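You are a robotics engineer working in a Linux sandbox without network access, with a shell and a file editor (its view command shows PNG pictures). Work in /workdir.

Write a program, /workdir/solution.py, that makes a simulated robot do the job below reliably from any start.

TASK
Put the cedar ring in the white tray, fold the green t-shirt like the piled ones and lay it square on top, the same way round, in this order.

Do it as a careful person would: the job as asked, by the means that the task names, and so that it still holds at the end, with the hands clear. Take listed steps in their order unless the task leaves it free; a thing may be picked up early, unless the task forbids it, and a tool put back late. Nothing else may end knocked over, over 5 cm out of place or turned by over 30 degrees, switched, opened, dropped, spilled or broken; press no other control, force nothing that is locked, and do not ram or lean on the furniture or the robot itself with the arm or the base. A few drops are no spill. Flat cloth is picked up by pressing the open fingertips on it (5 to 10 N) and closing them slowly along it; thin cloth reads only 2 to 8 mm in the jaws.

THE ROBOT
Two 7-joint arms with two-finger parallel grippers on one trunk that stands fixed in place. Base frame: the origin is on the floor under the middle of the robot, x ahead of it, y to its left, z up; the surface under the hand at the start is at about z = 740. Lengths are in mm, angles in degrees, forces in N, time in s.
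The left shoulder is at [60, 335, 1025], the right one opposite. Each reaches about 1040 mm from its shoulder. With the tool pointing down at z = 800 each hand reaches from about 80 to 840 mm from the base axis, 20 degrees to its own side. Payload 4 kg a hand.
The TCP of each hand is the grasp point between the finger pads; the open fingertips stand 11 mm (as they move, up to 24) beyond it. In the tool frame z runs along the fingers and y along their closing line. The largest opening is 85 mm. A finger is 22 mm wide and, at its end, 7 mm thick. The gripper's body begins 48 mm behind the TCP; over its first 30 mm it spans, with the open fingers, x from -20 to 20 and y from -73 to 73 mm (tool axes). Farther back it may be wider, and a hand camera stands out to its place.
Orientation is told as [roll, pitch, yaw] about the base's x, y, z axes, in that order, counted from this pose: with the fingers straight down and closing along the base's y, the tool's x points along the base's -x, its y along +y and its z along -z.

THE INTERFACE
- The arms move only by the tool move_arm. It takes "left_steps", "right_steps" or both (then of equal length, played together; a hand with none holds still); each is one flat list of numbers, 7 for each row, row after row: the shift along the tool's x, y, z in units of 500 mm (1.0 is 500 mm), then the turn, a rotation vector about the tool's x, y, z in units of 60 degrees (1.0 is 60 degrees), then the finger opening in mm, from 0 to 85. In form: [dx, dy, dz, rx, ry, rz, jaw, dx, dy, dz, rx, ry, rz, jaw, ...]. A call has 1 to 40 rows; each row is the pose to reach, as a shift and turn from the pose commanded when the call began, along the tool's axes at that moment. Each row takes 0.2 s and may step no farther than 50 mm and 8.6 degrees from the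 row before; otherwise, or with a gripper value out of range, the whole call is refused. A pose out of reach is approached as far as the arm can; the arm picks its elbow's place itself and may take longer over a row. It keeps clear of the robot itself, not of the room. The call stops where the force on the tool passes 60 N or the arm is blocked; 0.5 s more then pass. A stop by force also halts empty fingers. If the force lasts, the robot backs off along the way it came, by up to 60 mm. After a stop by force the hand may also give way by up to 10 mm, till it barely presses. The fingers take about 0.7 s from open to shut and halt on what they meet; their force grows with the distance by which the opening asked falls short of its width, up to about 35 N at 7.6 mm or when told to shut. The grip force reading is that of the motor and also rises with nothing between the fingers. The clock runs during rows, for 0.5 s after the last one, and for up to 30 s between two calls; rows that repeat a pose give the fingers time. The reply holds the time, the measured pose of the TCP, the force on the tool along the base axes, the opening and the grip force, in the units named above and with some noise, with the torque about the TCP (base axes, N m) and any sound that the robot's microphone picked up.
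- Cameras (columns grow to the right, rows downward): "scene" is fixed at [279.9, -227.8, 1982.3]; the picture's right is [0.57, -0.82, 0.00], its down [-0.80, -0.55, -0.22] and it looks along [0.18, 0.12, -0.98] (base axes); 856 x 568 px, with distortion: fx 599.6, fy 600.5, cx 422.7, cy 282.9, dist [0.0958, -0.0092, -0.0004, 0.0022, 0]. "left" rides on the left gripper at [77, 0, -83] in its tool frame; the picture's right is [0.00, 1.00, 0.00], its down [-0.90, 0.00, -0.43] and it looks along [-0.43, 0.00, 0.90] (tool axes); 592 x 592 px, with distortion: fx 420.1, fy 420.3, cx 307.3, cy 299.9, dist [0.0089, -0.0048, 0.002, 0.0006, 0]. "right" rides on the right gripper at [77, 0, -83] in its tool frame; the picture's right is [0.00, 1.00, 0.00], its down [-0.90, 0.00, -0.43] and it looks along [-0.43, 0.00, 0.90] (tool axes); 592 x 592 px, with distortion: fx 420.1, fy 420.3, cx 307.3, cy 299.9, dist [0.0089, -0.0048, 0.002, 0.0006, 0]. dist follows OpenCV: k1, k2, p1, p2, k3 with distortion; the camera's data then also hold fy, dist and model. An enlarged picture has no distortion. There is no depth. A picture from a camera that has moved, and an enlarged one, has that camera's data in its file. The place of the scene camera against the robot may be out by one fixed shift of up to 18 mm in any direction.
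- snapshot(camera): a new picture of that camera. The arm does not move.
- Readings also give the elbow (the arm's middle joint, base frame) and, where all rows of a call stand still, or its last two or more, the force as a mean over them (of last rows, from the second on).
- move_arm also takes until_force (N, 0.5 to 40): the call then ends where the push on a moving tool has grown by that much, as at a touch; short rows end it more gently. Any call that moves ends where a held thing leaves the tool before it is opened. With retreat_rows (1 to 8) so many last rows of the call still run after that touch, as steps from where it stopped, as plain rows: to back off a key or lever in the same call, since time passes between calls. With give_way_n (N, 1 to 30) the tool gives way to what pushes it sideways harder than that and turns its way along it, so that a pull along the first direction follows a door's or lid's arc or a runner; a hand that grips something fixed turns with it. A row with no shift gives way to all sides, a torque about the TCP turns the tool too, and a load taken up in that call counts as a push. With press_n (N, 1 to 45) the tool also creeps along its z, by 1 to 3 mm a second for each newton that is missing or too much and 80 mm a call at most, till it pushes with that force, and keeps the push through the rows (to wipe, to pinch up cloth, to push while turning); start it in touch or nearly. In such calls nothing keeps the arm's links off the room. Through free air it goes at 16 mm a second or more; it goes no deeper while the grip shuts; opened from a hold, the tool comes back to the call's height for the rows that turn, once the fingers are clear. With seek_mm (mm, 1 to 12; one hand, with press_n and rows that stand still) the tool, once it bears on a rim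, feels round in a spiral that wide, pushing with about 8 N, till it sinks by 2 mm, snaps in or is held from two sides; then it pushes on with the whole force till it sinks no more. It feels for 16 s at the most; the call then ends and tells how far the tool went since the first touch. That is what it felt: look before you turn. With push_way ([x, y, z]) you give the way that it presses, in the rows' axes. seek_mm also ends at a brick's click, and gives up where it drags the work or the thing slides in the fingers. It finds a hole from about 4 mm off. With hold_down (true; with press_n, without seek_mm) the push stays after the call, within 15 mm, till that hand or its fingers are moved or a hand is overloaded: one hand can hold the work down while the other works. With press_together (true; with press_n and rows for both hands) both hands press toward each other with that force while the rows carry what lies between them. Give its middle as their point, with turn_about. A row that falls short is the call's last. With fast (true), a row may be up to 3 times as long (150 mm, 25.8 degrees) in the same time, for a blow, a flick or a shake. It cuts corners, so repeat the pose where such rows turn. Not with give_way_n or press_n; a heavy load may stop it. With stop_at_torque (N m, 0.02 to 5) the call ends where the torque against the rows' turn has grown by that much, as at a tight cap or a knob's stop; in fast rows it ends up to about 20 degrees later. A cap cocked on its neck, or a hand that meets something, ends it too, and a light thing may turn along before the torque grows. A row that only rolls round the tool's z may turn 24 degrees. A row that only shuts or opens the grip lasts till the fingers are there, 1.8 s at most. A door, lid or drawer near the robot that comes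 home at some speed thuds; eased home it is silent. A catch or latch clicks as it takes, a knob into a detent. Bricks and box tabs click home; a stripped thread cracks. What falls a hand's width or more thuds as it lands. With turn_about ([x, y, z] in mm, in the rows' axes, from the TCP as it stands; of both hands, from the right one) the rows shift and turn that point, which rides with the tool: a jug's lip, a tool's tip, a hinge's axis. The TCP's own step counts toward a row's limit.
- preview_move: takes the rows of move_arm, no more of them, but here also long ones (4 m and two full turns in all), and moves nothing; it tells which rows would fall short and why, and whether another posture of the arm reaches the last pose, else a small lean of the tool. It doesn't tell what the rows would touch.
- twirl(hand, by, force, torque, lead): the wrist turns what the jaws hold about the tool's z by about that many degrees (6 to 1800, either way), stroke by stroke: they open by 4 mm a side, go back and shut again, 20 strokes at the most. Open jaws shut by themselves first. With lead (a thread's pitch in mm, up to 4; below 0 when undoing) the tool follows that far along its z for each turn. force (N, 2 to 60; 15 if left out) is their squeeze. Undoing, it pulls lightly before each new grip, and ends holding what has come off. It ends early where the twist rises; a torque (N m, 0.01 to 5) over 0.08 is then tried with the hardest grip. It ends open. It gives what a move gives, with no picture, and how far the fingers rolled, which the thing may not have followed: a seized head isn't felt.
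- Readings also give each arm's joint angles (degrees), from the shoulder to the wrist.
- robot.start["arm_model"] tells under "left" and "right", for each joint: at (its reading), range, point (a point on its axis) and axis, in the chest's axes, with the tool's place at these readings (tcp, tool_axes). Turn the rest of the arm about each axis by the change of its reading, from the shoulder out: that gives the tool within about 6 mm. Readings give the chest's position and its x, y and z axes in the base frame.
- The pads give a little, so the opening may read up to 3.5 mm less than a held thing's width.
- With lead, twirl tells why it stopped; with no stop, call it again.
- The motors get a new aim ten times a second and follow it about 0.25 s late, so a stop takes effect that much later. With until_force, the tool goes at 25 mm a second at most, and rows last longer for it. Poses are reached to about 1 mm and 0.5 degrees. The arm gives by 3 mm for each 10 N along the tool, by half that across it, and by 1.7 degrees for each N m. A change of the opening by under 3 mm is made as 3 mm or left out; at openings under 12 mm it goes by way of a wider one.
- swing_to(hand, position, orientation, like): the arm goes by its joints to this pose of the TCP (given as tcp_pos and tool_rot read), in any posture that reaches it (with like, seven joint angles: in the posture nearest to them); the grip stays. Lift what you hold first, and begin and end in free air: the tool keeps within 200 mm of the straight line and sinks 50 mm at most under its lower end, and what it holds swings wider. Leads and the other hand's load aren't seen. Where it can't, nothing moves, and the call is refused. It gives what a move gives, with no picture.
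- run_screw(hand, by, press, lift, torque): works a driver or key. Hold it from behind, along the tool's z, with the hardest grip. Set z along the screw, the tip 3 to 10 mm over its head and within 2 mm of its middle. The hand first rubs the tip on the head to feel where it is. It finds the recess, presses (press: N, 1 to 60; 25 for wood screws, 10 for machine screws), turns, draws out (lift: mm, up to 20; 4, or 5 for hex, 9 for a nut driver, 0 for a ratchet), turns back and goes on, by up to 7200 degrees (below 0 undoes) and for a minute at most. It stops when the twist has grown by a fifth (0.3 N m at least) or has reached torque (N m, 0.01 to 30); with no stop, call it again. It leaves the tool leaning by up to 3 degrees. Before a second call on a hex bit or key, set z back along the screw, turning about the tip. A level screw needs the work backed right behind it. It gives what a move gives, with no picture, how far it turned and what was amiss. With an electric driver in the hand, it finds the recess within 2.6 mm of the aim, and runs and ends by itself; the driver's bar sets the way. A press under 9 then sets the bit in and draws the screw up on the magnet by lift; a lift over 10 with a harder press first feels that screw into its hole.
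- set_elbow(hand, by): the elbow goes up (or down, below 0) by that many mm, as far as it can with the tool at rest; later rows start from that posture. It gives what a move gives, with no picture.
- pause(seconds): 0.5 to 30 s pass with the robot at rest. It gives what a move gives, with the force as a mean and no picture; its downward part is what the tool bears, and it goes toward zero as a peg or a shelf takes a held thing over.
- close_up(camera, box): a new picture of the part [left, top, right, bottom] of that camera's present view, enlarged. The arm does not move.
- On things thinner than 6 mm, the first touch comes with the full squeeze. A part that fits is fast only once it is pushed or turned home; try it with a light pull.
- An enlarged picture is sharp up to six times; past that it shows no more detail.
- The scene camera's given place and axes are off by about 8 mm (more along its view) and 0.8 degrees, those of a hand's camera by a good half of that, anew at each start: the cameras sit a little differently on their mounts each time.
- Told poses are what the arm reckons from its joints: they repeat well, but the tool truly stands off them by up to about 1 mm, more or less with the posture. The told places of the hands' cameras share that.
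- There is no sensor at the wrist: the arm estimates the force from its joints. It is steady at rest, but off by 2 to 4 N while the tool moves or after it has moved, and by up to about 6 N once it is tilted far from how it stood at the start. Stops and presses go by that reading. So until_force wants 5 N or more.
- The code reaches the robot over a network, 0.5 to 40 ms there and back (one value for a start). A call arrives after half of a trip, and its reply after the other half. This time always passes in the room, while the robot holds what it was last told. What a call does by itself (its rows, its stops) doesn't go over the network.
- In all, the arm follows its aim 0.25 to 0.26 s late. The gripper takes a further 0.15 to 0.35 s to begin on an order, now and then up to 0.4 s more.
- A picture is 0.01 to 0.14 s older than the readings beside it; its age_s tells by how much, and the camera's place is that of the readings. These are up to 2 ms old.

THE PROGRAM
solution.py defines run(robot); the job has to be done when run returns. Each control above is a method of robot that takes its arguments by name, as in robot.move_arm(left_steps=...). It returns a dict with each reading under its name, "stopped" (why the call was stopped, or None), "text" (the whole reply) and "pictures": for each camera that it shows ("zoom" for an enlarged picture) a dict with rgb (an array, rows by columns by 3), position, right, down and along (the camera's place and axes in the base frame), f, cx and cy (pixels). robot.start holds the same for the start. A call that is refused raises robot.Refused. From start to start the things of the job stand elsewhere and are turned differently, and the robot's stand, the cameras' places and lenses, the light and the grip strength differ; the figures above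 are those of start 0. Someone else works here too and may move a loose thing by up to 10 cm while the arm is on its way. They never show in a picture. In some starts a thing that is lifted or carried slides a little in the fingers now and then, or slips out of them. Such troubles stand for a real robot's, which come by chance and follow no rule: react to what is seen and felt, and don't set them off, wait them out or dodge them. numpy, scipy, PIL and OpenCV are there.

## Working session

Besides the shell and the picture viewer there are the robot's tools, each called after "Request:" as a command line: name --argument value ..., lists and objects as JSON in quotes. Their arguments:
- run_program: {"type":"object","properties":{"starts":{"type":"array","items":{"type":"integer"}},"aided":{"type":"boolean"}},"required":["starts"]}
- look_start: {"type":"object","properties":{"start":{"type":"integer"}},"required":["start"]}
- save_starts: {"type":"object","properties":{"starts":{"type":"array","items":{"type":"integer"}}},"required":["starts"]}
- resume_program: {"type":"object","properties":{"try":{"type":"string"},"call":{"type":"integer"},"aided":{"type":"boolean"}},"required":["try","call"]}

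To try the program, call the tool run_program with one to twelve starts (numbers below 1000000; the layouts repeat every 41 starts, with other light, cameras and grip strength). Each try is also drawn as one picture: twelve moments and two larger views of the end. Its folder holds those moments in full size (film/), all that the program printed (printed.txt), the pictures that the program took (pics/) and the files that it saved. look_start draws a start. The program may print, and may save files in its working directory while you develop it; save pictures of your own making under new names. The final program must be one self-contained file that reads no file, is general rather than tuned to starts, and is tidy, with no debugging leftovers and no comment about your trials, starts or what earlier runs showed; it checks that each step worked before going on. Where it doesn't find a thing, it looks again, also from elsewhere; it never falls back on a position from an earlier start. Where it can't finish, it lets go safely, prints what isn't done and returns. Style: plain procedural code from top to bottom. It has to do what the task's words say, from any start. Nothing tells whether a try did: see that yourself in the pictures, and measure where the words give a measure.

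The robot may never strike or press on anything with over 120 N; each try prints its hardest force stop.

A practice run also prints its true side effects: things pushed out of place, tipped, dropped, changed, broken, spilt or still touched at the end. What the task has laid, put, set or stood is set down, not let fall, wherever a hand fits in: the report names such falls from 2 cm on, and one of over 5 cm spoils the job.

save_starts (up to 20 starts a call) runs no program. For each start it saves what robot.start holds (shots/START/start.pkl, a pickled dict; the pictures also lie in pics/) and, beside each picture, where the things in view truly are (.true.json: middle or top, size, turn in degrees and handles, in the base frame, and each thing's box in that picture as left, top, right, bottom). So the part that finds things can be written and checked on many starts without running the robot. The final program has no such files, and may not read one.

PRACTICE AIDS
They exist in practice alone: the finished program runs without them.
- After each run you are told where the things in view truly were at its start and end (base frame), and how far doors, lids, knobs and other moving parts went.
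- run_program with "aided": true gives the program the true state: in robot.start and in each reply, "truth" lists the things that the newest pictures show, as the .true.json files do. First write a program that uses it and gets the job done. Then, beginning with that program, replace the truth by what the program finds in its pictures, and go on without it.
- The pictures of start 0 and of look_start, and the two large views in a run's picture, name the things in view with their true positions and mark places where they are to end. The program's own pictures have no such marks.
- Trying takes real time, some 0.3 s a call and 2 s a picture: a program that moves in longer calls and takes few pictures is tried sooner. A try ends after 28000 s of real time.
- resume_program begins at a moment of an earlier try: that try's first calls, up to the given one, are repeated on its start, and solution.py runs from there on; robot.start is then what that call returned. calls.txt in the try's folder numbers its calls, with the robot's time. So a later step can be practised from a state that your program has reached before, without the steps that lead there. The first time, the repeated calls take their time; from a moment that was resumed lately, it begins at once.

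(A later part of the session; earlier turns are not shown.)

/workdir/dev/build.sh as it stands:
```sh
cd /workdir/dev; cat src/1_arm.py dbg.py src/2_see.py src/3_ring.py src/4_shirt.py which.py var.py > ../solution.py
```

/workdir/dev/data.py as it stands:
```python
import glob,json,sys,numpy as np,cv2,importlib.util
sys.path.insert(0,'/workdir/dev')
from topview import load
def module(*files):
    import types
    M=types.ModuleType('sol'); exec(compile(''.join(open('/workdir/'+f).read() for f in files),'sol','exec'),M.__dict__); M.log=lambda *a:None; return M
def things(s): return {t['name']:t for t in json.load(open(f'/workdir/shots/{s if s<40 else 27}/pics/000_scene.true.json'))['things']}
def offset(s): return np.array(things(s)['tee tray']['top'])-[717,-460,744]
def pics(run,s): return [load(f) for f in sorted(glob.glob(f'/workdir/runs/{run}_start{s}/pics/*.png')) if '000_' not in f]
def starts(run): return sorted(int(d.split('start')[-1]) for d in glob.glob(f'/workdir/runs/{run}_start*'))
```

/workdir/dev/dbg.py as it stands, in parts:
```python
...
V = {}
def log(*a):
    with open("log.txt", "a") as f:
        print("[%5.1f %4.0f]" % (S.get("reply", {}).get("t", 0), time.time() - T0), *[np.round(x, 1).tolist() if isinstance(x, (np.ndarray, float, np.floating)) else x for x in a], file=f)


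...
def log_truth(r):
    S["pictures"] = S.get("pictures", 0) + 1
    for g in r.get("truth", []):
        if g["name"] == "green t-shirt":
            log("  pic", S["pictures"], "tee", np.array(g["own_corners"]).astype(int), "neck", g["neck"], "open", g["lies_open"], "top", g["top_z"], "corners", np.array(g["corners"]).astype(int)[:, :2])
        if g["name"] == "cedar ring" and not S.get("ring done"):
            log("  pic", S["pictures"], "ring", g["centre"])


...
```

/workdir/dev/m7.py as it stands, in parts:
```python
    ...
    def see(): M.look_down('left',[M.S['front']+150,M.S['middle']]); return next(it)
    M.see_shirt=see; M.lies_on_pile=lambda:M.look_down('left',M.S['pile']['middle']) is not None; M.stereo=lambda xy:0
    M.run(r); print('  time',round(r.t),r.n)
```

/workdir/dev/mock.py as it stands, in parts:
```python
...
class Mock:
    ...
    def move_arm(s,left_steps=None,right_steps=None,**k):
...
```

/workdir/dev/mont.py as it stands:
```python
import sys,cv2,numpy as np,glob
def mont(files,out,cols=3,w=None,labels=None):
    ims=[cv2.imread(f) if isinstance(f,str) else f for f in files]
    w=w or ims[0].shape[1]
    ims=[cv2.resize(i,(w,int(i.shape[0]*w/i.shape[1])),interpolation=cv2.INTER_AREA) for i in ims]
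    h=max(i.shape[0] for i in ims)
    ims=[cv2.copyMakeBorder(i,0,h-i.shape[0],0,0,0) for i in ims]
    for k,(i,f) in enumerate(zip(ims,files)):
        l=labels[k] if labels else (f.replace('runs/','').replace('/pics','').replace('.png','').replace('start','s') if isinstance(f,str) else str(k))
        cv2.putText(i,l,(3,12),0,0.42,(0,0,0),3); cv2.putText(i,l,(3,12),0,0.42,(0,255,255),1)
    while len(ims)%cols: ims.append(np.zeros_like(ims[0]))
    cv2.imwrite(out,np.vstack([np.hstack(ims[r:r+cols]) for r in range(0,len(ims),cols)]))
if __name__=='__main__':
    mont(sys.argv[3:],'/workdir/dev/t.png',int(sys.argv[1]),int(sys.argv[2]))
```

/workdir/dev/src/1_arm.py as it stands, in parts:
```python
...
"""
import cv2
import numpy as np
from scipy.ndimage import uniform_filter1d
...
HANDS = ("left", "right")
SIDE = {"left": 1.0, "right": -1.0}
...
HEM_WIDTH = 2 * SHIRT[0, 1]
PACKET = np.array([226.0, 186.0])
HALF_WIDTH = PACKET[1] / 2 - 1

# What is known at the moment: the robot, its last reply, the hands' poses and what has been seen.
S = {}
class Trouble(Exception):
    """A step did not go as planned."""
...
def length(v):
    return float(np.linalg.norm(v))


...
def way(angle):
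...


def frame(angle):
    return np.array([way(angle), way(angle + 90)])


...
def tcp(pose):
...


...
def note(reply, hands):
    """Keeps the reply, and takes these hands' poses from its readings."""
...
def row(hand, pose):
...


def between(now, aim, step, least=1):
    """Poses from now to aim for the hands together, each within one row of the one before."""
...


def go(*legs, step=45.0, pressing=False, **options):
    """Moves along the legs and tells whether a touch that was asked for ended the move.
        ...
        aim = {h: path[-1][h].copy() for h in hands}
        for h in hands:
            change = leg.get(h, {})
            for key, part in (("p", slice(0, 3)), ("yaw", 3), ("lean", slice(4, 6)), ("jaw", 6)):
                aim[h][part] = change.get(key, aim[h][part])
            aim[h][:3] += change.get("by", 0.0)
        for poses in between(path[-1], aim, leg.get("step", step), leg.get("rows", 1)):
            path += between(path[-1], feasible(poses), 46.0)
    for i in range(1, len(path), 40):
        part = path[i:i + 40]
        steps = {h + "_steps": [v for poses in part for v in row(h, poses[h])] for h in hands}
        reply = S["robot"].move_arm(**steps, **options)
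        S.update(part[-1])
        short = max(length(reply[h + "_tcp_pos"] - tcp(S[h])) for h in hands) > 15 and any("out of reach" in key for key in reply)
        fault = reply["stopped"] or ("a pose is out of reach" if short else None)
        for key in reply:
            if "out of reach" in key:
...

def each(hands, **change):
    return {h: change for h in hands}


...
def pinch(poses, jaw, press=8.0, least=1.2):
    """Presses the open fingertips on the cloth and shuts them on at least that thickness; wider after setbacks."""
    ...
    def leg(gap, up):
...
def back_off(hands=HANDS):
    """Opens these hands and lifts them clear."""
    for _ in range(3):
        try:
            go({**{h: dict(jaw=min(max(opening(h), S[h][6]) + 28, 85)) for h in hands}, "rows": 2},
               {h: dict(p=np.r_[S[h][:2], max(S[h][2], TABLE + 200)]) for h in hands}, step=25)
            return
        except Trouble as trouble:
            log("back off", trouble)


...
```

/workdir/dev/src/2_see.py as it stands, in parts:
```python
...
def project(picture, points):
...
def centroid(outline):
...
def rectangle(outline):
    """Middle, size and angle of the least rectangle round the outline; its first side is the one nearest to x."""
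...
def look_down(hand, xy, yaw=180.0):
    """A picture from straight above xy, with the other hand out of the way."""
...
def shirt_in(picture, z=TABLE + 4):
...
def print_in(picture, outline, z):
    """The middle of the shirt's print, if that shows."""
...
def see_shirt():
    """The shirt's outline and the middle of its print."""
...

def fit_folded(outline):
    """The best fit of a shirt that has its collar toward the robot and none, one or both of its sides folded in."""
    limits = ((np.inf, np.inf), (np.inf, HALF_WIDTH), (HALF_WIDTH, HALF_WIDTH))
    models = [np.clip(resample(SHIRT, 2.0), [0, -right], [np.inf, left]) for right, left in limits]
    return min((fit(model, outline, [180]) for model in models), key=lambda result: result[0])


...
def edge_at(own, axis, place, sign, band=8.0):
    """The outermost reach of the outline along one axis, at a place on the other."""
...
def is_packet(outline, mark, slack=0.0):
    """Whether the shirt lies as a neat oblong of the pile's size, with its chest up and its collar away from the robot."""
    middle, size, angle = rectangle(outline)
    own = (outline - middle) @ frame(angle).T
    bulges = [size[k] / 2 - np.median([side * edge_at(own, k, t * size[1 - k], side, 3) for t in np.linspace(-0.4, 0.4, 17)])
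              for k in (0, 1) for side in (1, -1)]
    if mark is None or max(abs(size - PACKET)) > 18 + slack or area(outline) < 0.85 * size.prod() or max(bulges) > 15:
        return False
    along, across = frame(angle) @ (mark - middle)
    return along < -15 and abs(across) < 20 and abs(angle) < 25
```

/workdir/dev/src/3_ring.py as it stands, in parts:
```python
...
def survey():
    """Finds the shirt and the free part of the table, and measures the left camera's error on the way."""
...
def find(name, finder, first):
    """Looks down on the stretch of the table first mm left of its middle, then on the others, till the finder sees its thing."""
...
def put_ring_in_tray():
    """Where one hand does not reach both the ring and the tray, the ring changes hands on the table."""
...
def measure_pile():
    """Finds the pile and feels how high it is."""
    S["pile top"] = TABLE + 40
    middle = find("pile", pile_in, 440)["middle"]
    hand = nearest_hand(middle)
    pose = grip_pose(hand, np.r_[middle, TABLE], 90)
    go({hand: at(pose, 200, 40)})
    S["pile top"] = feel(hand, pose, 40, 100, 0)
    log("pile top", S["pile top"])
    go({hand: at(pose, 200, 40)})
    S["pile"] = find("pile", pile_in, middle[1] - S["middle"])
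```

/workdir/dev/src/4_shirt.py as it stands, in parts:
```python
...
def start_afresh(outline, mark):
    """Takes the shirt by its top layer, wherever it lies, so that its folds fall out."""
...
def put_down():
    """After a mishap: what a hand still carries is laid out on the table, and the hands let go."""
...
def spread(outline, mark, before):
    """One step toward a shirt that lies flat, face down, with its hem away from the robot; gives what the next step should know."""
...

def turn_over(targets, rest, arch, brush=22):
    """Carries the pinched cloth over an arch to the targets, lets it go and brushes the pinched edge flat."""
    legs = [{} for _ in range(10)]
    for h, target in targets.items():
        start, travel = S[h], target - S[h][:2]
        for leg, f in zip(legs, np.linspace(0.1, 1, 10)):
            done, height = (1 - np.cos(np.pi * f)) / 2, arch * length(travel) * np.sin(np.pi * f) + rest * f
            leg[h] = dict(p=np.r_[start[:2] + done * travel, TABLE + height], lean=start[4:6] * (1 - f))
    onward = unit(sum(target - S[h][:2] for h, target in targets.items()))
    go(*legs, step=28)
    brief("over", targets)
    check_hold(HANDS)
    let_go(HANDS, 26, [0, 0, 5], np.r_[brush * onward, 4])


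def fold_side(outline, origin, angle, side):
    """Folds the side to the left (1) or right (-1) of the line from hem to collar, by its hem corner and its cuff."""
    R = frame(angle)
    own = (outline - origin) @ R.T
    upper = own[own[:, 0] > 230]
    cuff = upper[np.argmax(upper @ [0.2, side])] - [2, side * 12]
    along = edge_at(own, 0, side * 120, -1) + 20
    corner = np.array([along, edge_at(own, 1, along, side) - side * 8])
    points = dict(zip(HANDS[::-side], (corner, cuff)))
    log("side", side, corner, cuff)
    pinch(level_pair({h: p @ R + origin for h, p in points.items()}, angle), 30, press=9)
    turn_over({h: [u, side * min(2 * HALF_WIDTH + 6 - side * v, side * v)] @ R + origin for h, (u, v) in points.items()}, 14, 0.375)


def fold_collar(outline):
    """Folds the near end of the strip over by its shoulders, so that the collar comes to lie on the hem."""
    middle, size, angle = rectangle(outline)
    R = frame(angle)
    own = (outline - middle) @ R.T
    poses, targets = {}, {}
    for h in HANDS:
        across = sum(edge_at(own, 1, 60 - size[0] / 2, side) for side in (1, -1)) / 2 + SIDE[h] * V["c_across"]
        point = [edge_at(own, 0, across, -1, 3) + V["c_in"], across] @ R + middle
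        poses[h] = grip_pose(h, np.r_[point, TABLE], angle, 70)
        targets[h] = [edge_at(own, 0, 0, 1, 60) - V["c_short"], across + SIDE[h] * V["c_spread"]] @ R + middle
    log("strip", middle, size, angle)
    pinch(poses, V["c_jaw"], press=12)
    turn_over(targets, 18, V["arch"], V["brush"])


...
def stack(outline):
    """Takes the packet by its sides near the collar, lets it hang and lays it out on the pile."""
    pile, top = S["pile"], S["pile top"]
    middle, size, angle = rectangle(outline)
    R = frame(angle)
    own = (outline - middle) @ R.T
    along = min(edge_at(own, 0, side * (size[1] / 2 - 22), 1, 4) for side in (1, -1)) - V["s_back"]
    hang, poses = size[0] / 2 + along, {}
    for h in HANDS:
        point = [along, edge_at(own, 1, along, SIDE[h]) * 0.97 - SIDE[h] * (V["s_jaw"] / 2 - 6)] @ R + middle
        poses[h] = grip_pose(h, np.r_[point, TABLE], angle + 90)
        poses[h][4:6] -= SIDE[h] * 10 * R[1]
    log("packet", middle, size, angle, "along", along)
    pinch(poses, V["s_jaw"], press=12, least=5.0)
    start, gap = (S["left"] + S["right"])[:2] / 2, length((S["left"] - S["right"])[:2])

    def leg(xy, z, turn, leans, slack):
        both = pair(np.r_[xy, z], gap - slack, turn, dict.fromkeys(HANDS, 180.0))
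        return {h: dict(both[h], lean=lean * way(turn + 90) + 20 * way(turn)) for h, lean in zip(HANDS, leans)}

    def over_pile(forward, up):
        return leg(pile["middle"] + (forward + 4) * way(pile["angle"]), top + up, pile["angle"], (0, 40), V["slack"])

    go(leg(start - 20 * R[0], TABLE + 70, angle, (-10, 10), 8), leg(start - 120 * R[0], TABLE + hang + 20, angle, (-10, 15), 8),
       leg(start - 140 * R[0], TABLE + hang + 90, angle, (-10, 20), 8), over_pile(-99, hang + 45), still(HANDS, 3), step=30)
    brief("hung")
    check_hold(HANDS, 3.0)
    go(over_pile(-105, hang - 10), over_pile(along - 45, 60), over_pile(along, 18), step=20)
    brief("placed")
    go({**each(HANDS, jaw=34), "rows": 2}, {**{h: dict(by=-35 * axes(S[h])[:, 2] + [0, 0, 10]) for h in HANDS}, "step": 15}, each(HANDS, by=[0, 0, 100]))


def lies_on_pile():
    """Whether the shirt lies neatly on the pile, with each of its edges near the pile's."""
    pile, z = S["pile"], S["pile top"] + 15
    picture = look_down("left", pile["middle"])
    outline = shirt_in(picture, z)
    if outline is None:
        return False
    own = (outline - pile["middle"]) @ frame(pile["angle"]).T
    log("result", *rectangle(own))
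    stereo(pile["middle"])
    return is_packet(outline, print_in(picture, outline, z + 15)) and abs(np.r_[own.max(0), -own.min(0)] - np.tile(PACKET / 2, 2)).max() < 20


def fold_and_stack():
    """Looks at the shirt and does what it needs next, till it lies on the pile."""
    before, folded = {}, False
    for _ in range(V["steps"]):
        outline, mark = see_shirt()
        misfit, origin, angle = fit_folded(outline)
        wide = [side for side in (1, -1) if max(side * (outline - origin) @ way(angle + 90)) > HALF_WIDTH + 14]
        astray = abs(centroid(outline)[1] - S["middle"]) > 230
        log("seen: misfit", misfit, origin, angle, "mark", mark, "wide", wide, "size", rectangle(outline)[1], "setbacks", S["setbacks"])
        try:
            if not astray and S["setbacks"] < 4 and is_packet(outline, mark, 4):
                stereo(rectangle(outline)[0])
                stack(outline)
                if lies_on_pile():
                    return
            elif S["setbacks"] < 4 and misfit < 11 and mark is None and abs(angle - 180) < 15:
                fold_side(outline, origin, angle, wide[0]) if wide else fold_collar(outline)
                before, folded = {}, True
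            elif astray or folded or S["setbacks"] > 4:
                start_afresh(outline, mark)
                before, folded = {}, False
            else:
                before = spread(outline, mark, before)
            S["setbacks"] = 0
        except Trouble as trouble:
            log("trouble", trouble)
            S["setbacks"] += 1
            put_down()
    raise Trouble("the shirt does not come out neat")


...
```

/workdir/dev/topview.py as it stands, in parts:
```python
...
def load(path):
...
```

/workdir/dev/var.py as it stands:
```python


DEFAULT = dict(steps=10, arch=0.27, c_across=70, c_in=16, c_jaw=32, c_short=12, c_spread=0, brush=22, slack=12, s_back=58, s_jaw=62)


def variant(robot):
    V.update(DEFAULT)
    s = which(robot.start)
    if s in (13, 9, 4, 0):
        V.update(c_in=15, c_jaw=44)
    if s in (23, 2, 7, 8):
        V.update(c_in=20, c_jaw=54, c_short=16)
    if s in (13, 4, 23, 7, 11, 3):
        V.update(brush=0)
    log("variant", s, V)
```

View /workdir/dev/t.png

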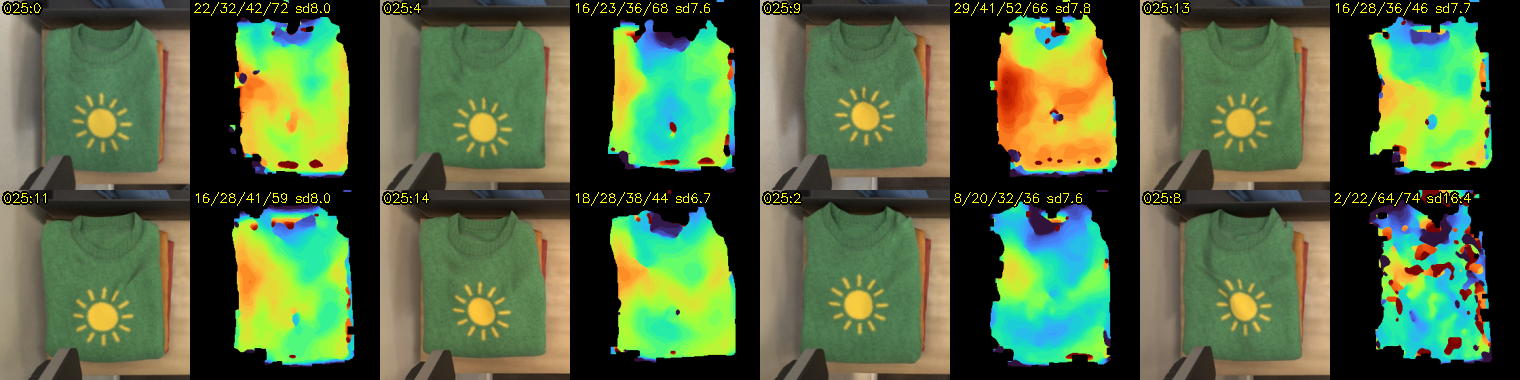

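```bash
cd /workdir/dev; cat > rec.py <<'E'
"""rec.py RUNS width cols [starts] [skip]: spreading steps; red = true hem corners, blue = cuffs, white = pinches"""
from data import *
from mont import mont
import re
M=module('dev/src/1_arm.py','dev/src/2_see.py'); ims=[];ls=[]; skip=int(sys.argv[5]) if len(sys.argv)>5 else 0
for run in sys.argv[1].split(','):
  for s in (map(int,sys.argv[4].split(',')) if len(sys.argv)>4 and sys.argv[4]!='-' else starts(run)):
    L=open(f'/workdir/runs/{run}_start{s}/log.txt').read().split('\n'); off=offset(s%41)
    P=[f for f in sorted(glob.glob(f'/workdir/runs/{run}_start{s}/pics/*_left.png')+glob.glob(f'/workdir/runs/{run}_start{s}/pics/*_right.png')) if '000_' not in f]
    P=[f for f in P if abs(json.load(open(f[:-4]+'.json'))['position'][2]-1160)>6 or json.load(open(f[:-4]+'.json'))['along'][2]>-.99]
    n=0
    for i,l in enumerate(L):
        if '] shirt: misfit' not in l: continue
        n+=1
        if n<=skip: continue
        pl=[m for m in L[:i] if ' tee ' in m][-1]; k=int(re.search(r'pic (\d+)',pl)[1]); C=np.array(eval(re.search(r'tee (\[\[.*?\]\])',pl)[1]))
        nxt=[]
        for m in L[i+1:]:
            if '] seen' in m: break
            nxt.append(m)
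        T=[eval(x)[:2] for m in nxt if '] touch' in m for x in re.findall(r'\|\w (\[.*?\])',m)]; j=' '.join(nxt)
        kind='hem' if '] laid' in j else 'draw' if '] drawn' in j else 'tips' if '] taut' in j else ''
        p=load(P[k-1]); c=np.array([580+off[0],off[1]-15]); t=np.linspace(300,-300,300); G=np.dstack(np.meshgrid(t,t,indexing='ij'))+c
        im=cv2.remap(p['rgb'],*M.project(p,np.dstack([G,np.full((300,300),745)])),cv2.INTER_LINEAR)[...,::-1].copy()
        px=lambda q:(int(150-(q[1]-c[1])/2),int(150-(q[0]-c[0])/2))
        for q,col in zip(C,[(0,0,255)]*2+[(255,80,0)]*2): cv2.circle(im,px(q),5,col,-1)
        for q in T: cv2.circle(im,px(q),9,(255,255,255),2)
        ims.append(im); ls.append(f'{s}.{n} {kind}'+('!' if 'trouble the cl' in j or 'stopped' in j else ''))
mont(ims,'t.png',int(sys.argv[3]),int(sys.argv[2]),ls); print(len(ims))
E
python3 rec.py 022,025 190 8 0,4,6,7,8,14,23 3
```

```text
37
```

View /workdir/dev/t.png

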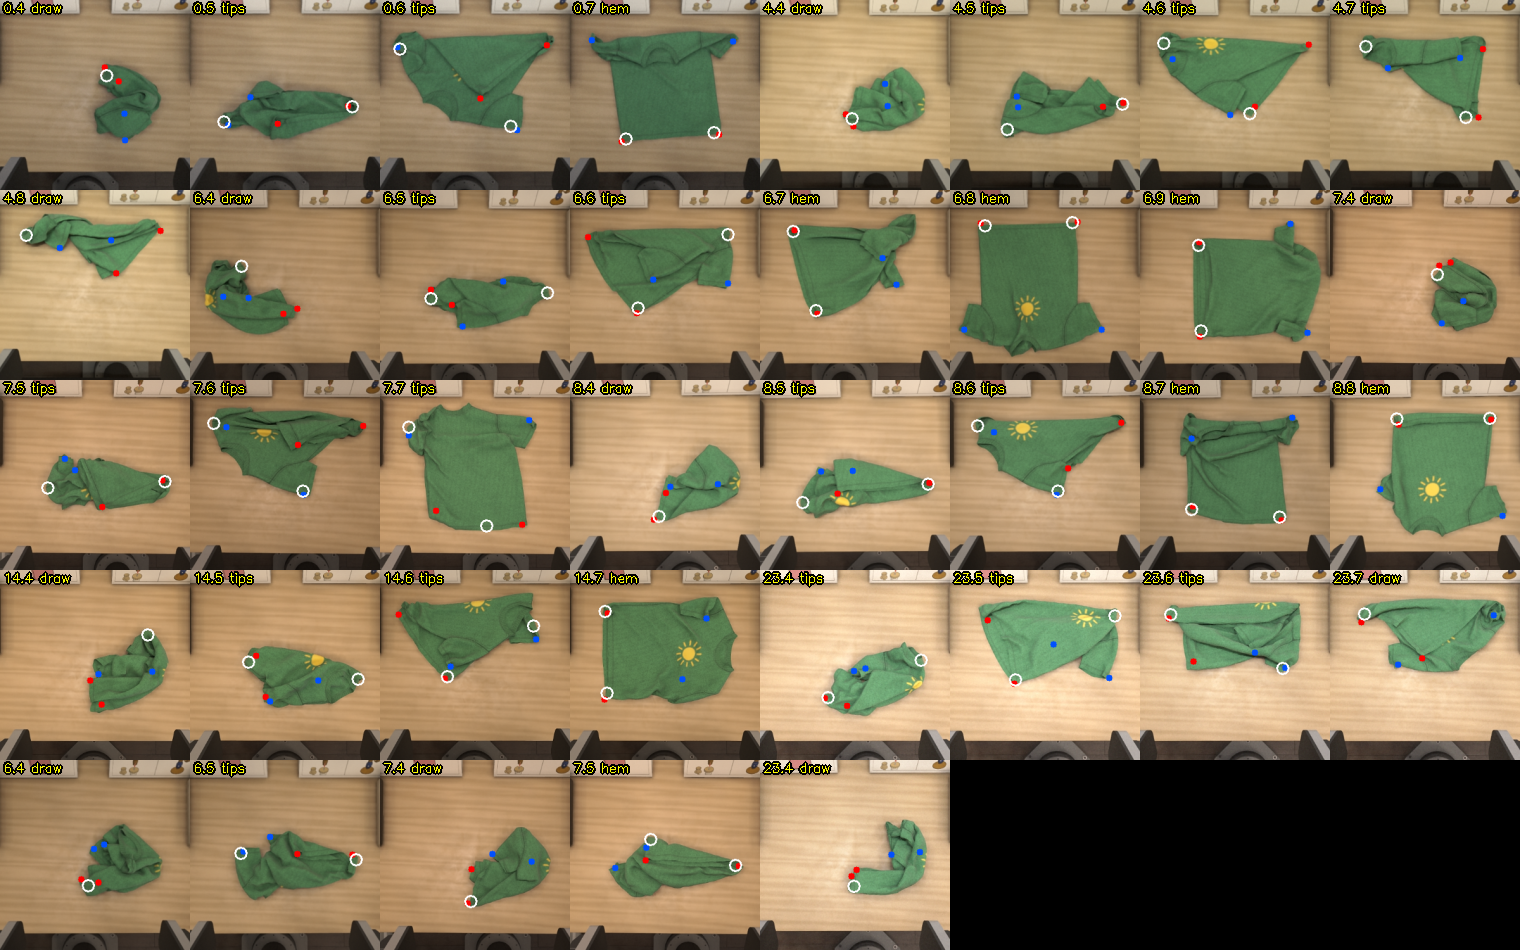

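```bash
cd /workdir/runs; for d in 025_* 022_*; do grep '\] pile \[' $d/log.txt | tail -1 | sed 's/^[^]]*] pile//' | awk -v d=$d '{printf "%s %s %s %s | ", d,$3,$4,$5}'; grep -o 'pile top.*' $d/log.txt | tr '\n' ' '; echo; done | column -c 200; grep -h '\] table' 025_*/log.txt | cut -c13-
```

```text
 table 332.8 836.5 -64.4
 table 282.3 786.2 29.5
 table 334.9 836.3 -11.6
 table 386.4 889.5 -18.8
 table 287.6 785.0 -23.3
 table 386.4 890.9 83.3
 table 233.9 731.9 81.3
 table 234.1 736.5 126.2
 table 287.0 784.1 -65.8
 table 284.7 784.3 126.1
 table 386.1 880.9 127.5
 table 381.6 891.8 36.6bash: column: command not found
```

```bash
cd /workdir/runs; for d in 025_* 022_*; do grep '\] pile \[' $d/log.txt | tail -1 | sed 's/^[^]]*] pile//' | awk -v d=$d '{printf "%s %s %s %s ", substr(d,10),$3,$4,$5}'; grep -o 'top 7.*' $d/log.txt | grep -v corners | tr '\n' '|'; done; echo; python3 - <<'E'
import json,glob
for f in glob.glob('/workdir/shots/0/pics/*true.json')[:3]:
    for g in json.load(open(f)) if isinstance(json.load(open(f)),list) else json.load(open(f)).get('things',[]):
        if 'orange' in g['name'] or 'red t' in g['name']: print(g)
E
```

```text
0 [212.5, 176.4] 1.8 top 781.9|11 [212.4, 175.2] 1.8 top 782.4|13 [213.7, 175.8] 1.8 top 780.9|14 [212.2, 175.7] 1.8 top 780.1|2 [209.8, 173.3] 0.9 top 783.0|23 [214.2, 176.6] 1.8 top 781.8|3 [210.8, 173.3] 1.8 top 782.0|4 [212.7, 175.0] 1.8 top 778.3|6 [210.2, 173.8] 1.8 top 781.6|7 [211.1, 174.0] 1.8 top 781.1|8 [209.5, 172.9] 1.8 top 779.9|9 [214.6, 176.8] 1.8 top 782.4|0 [213.3, 176.9] 0.9 top 781.7|11 [212.2, 175.3] 1.8 top 781.9|13 [211.7, 176.3] 1.9 top 782.6|14 [212.5, 175.8] 0.9 top 782.1|2 [209.0, 172.4] 0.0 top 782.2|23 [213.8, 177.1] 0.9 top 781.3|3 [211.2, 173.7] 0.9 top 782.3|4 [210.8, 174.2] 1.8 top 781.3|6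 [209.8, 173.5] 1.0 top 783.2|7 [210.9, 173.8] 1.8 top 782.3|8 [209.5, 173.0] 2.8 top 780.3|9 [214.3, 178.0] 0.9 top 782.1|
{'name': 'folded orange t-shirt', 'centre': [486.0, 410.0, 771.0], 'size': [189.0, 229.0, 21.0], 'yaw': -89.0, 'tilt': 0, 'foot_top_z': [761.0, 782.0], 'box': [176, 111, 283, 224]}
{'name': 'folded red t-shirt', 'centre': [485.0, 402.0, 750.0], 'size': [189.0, 229.0, 21.0], 'yaw': -91.0, 'tilt': 0, 'foot_top_z': [738.0, 762.0], 'box': [182, 172, 292, 230]}
{'name': 'folded orange t-shirt', 'centre': [486.0, 410.0, 771.0], 'size': [189.0, 229.0, 21.0], 'yaw': -89.0, 'tilt': 0, 'foot_top_z': [761.0, 782.0]}
{'name': 'folded red t-shirt', 'centre': [485.0, 402.0, 750.0], 'size': [189.0, 229.0, 21.0], 'yaw': -91.0, 'tilt': 0, 'foot_top_z': [738.0, 762.0]}
{'name': 'folded orange t-shirt', 'centre': [486.0, 410.0, 771.0], 'size': [189.0, 229.0, 21.0], 'yaw': -89.0, 'tilt': 0, 'foot_top_z': [761.0, 782.0], 'box': [510, -9, 617, 283]}
{'name': 'folded red t-shirt', 'centre': [485.0, 402.0, 750.0], 'size': [189.0, 229.0, 21.0], 'yaw': -91.0, 'tilt': 0, 'foot_top_z': [738.0, 762.0], 'box': [490, -9, 576, 248]}
```

```bash
cd /workdir/dev; cp -r src src_025; grep -h '\] pile \[' ../runs/0*/log.txt | python3 -c "
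import sys,re
r=[eval(re.findall(r'\[[^\]]*\]',l)[-1]) for l in sys.stdin if len(re.findall(r'\[[^\]]*\]',l))==4]
q=sorted(a/b for a,b in r); print(len(q),q[:5],q[len(q)//2])"
python3 - <<'E'
def edit(p,*pairs):
    s=open(p).read()
    for a,b in pairs:
        assert s.count(a)==1,(p,a,s.count(a))
        s=s.replace(a,b)
    open(p,'w').write(s)
s=open('src/1_arm.py').read()
a=s.index('    for i in range(1, len(path), 40):'); b=s.index('def each(')
s=s[:a]+'''    path = path[1:]
    while path:
        path[:1] = between({h: S[h] for h in hands}, path[0], 47.0)
        part = path[:40]
        reply = S["robot"].move_arm(**{h + "_steps": [v for poses in part for v in row(h, poses[h])] for h in hands}, **options)
        gaps = [max(length(reply[h + "_tcp_pos"] - tcp(poses[h])) for h in hands) for poses in part]
        short = [int(re.search(r"\\d+", reply[key])[0]) for key in reply if "out of reach" in key]
        done = min(short) if short and gaps[-1] > 15 else len(part)
        fault = reply["stopped"] or ("a pose is out of reach" if short and gaps[done - 1] > 15 else None)
        log("reach", [(key, reply[key]) for key in reply if "out of reach" in key]) if short else None
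        S.update(part[done - 1])
        note(reply, hands if fault or not pressing else ())
        if fault and "as much as was asked" in fault:
            return True
        if fault:
            log("!!", fault, [reply[h + "_joint angles"] for h in HANDS], {h: S[h].round().tolist() for h in hands})
            raise Trouble(fault)
        path = path[done:]
    return False


'''+s[b:]
open('src/1_arm.py','w').write(s)
edit('src/1_arm.py',('import cv2\n','import re\n\nimport cv2\n'),
('''PACKET = np.array([226.0, 186.0])
HALF_WIDTH = PACKET[1] / 2 - 1
''',''),
('''            log("back off", trouble)
''','''            print("Setback:", trouble)
'''))
edit('src/2_see.py',
('''    limits = ((np.inf, np.inf), (np.inf, HALF_WIDTH), (HALF_WIDTH, HALF_WIDTH))
''','''    limits = ((np.inf, np.inf), (np.inf, half_width()), (half_width(), half_width()))
'''),
('def fit_folded(','''def half_width():
    """How far from the shirt's middle line its sides are folded."""
    return S["packet"][1] / 2 - 1


def fit_folded('''),
('size - PACKET','size - S["packet"]'))
edit('src/3_ring.py',
('''    """Finds the pile and feels how high it is."""''','''    """Feels how high the pile is and measures its top shirt, whose rounded edges reach a little beyond its face."""'''),
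('''    S["pile"] = find("pile", pile_in, middle[1] - S["middle"])
''','''    S["pile"] = find("pile", pile_in, middle[1] - S["middle"])
    S["packet"] = S["pile"]["size"] + [12, 10]
'''),
('''            log("trouble", trouble)
''','''            log("trouble", trouble)
            print("Setback:", trouble)
'''))
s=open('src/4_shirt.py').read()
a=s.index('def lies_on_pile():')
s=s[:a]+'''def lies_on_pile():
    """Whether the shirt lies neatly and squarely on the pile, with each of its edges near the pile's."""
    pile, z = S["pile"], S["pile top"] + 15
    picture = look_down("left", pile["middle"])
    outline = shirt_in(picture, z)
    if outline is None:
        return False
    own = (outline - pile["middle"]) @ frame(pile["angle"]).T
    misses = np.r_[own.max(0), -own.min(0)] - np.tile(S["packet"] / 2, 2)
    log("result", *rectangle(own))
    return is_packet(outline, print_in(picture, outline, z + 15)) and max(abs(misses)) < 20 and abs(rectangle(own)[2]) < 8


def fold_and_stack():
    """Looks at the shirt and does what it needs next, till it lies on the pile."""
    before, folded = {}, False
    for _ in range(V["steps"]):
        outline, mark = see_shirt()
        misfit, origin, angle = fit_folded(outline)
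        wide = [side for side in (1, -1) if max(side * (outline - origin) @ way(angle + 90)) > half_width() + 14]
        astray = abs(centroid(outline)[1] - S["middle"]) > 230
        packed = not astray and S["setbacks"] < 4 and is_packet(outline, mark, 4)
        log("seen: misfit", misfit, origin, angle, "mark", mark, "wide", wide, "size", rectangle(outline)[1], "setbacks", S["setbacks"])
        try:
            if packed:
                stack(outline)
            elif S["setbacks"] < 4 and misfit < 11 and mark is None and abs(angle - 180) < 15:
                if wide:
                    fold_side(outline, origin, angle, wide[0])
                else:
                    fold_collar(outline)
                before, folded = {}, True
            elif astray or folded or S["setbacks"] > 4:
                start_afresh(outline, mark)
                before, folded = {}, False
            else:
                before = spread(outline, mark, before)
            S["setbacks"] = 0
        except Trouble as trouble:
            log("trouble", trouble)
            print("Setback:", trouble)
            S["setbacks"] += 1
            put_down()
        if packed and lies_on_pile() and accept():
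            return
    raise Trouble("the shirt does not come out neat")


def run(robot):
    S.clear()
    S.update({h: np.array([0, 0, 0, 180.0, 0, 0, 85.0]) for h in HANDS}, robot=robot, setbacks=0)
    note(robot.start, HANDS)
    variant(robot)
    to_do = ["putting the ring in the tray", "folding the shirt and laying it on the pile"]
    try:
        survey()
        put_ring_in_tray()
        to_do.pop(0)
        measure_pile()
        fold_and_stack()
        log("done")
    except (Trouble, robot.Refused) as trouble:
        log("trouble", trouble)
        print(f"Not done: {', '.join(to_do)} ({trouble})")
        back_off()
'''
open('src/4_shirt.py','w').write(s)
edit('src/4_shirt.py',
('''            log("back off", trouble)
''','''            print("Setback:", trouble)
'''),
('def turn_over(targets, rest, arch, brush=22):','def turn_over(targets, rest, arch):'),
('np.r_[brush * onward, 4]','np.r_[22 * onward, 4]'),
('2 * HALF_WIDTH + 6','2 * half_width() + 6'),
('''    """Folds the near end of the strip over by its shoulders, so that the collar comes to lie on the hem."""''','''    """Folds the near end of the strip over by its shoulders, flaps and all, so that the pile's length remains."""'''),
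('''    poses, targets = {}, {}
    for h in HANDS:
        across = sum(edge_at(own, 1, 60 - size[0] / 2, side) for side in (1, -1)) / 2 + SIDE[h] * V["c_across"]
        point = [edge_at(own, 0, across, -1, 3) + V["c_in"], across] @ R + middle
''','''    short_of_hem = np.clip(size[0] + 30 - 2 * S["packet"][0], 5, 30)
    poses, targets = {}, {}
    for h in HANDS:
        across = sum(edge_at(own, 1, 60 - size[0] / 2, side) for side in (1, -1)) / 2 + SIDE[h] * (half_width() - 22)
        point = [edge_at(own, 0, across, -1, 3) + 15, across] @ R + middle
'''),
('''- V["c_short"], across + SIDE[h] * V["c_spread"]] @''','''- short_of_hem, across] @'''),
('pinch(poses, V["c_jaw"], press=12)','pinch(poses, 44, press=12)'),
('turn_over(targets, 18, V["arch"], V["brush"])','turn_over(targets, 18, 0.27)'),
('''    pile, top = S["pile"], S["pile top"]
    middle, size''','''    S["pile"] = find("pile", pile_in, S["pile"]["middle"][1] - S["middle"])
    pile, top = S["pile"], S["pile top"]
    if abs(pile["angle"]) > 45:
        raise Trouble("the pile is turned too far for the arms")
    middle, size'''),
('- V["s_back"]','- 58'),
('SIDE[h] * (V["s_jaw"] / 2 - 6)','SIDE[h] * 25'),
('pinch(poses, V["s_jaw"], press=12, least=5.0)','pinch(poses, 62, press=12, least=4.0)'),
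('''pile["middle"] + (forward + 4) * way(pile["angle"]), top + up, pile["angle"], (0, 40), V["slack"])''','''pile["middle"] + [forward + 2, -3] @ frame(pile["angle"]), top + up, pile["angle"], (0, 40), 12)'''),
('''    go(leg(start - 20''','''    go(leg(start - 20'''),
)
open('var.py','w').write('''

DEFAULT = dict(steps=22, reject=1)


def accept():
    V["reject"] -= 1
    log("done first" if V["reject"] == 0 else "accepted")
    return V["reject"] < 0


def variant(robot):
    V.update(DEFAULT)
''')
edit('dbg.py',(' and not S.get("ring done")',' and "pile top" not in S'))
E
grep -n 'V\[' src/*; sed -n '/^def stack/,/^def lies/p' src/4_shirt.py
```

```text
144 [2.0239999389648435, 2.0476189250758665, 2.0650405873703286, 2.1290322927977128, 2.1551723429195686] 2.528846173244116
src/4_shirt.py:256:    for _ in range(V["steps"]):
def stack(outline):
    """Takes the packet by its sides near the collar, lets it hang and lays it out on the pile."""
    S["pile"] = find("pile", pile_in, S["pile"]["middle"][1] - S["middle"])
    pile, top = S["pile"], S["pile top"]
    if abs(pile["angle"]) > 45:
        raise Trouble("the pile is turned too far for the arms")
    middle, size, angle = rectangle(outline)
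    R = frame(angle)
    own = (outline - middle) @ R.T
    along = min(edge_at(own, 0, side * (size[1] / 2 - 22), 1, 4) for side in (1, -1)) - 58
    hang, poses = size[0] / 2 + along, {}
    for h in HANDS:
        point = [along, edge_at(own, 1, along, SIDE[h]) * 0.97 - SIDE[h] * 25] @ R + middle
        poses[h] = grip_pose(h, np.r_[point, TABLE], angle + 90)
        poses[h][4:6] -= SIDE[h] * 10 * R[1]
    log("packet", middle, size, angle, "along", along)
    pinch(poses, 62, press=12, least=4.0)
    start, gap = (S["left"] + S["right"])[:2] / 2, length((S["left"] - S["right"])[:2])

    def leg(xy, z, turn, leans, slack):
        both = pair(np.r_[xy, z], gap - slack, turn, dict.fromkeys(HANDS, 180.0))
        return {h: dict(both[h], lean=lean * way(turn + 90) + 20 * way(turn)) for h, lean in zip(HANDS, leans)}

    def over_pile(forward, up):
        return leg(pile["middle"] + [forward + 2, -3] @ frame(pile["angle"]), top + up, pile["angle"], (0, 40), 12)

    go(leg(start - 20 * R[0], TABLE + 70, angle, (-10, 10), 8), leg(start - 120 * R[0], TABLE + hang + 20, angle, (-10, 15), 8),
       leg(start - 140 * R[0], TABLE + hang + 90, angle, (-10, 20), 8), over_pile(-99, hang + 45), still(HANDS, 3), step=30)
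    brief("hung")
    check_hold(HANDS, 3.0)
    go(over_pile(-105, hang - 10), over_pile(along - 45, 60), over_pile(along, 18), step=20)
    brief("placed")
    go({**each(HANDS, jaw=34), "rows": 2}, {**{h: dict(by=-35 * axes(S[h])[:, 2] + [0, 0, 10]) for h in HANDS}, "step": 15}, each(HANDS, by=[0, 0, 100]))


def lies_on_pile():
```

```bash
cd /workdir/dev; python3 - <<'E'
def edit(p,*pairs):
    s=open(p).read()
    for a,b in pairs:
        assert s.count(a)==1,(p,a,s.count(a))
        s=s.replace(a,b)
    open(p,'w').write(s)
edit('src/4_shirt.py',('''    if abs(pile["angle"]) > 45:
        raise Trouble("the pile is turned too far for the arms")
''',''))
edit('src/3_ring.py',('''    S["packet"] = S["pile"]["size"] + [12, 10]
''','''    S["packet"] = S["pile"]["size"] + [12, 10]
    if abs(S["pile"]["angle"]) > 45:
        raise Trouble("the pile is turned too far for the arms")
'''))
edit('m7.py',('M.stereo=lambda xy:0','M.accept=lambda:True'))
E
sh build.sh; python3 m7.py 13 8 3 7 2>&1 | tail -12
```

```text
13 [0. 0. 0.]
  time 265 97
8 [ 50. 150.   0.]
  time 263 96
3 [-100.  100.    0.]
  time 264 97
7 [-50. 150.   0.]
  time 259 96
```

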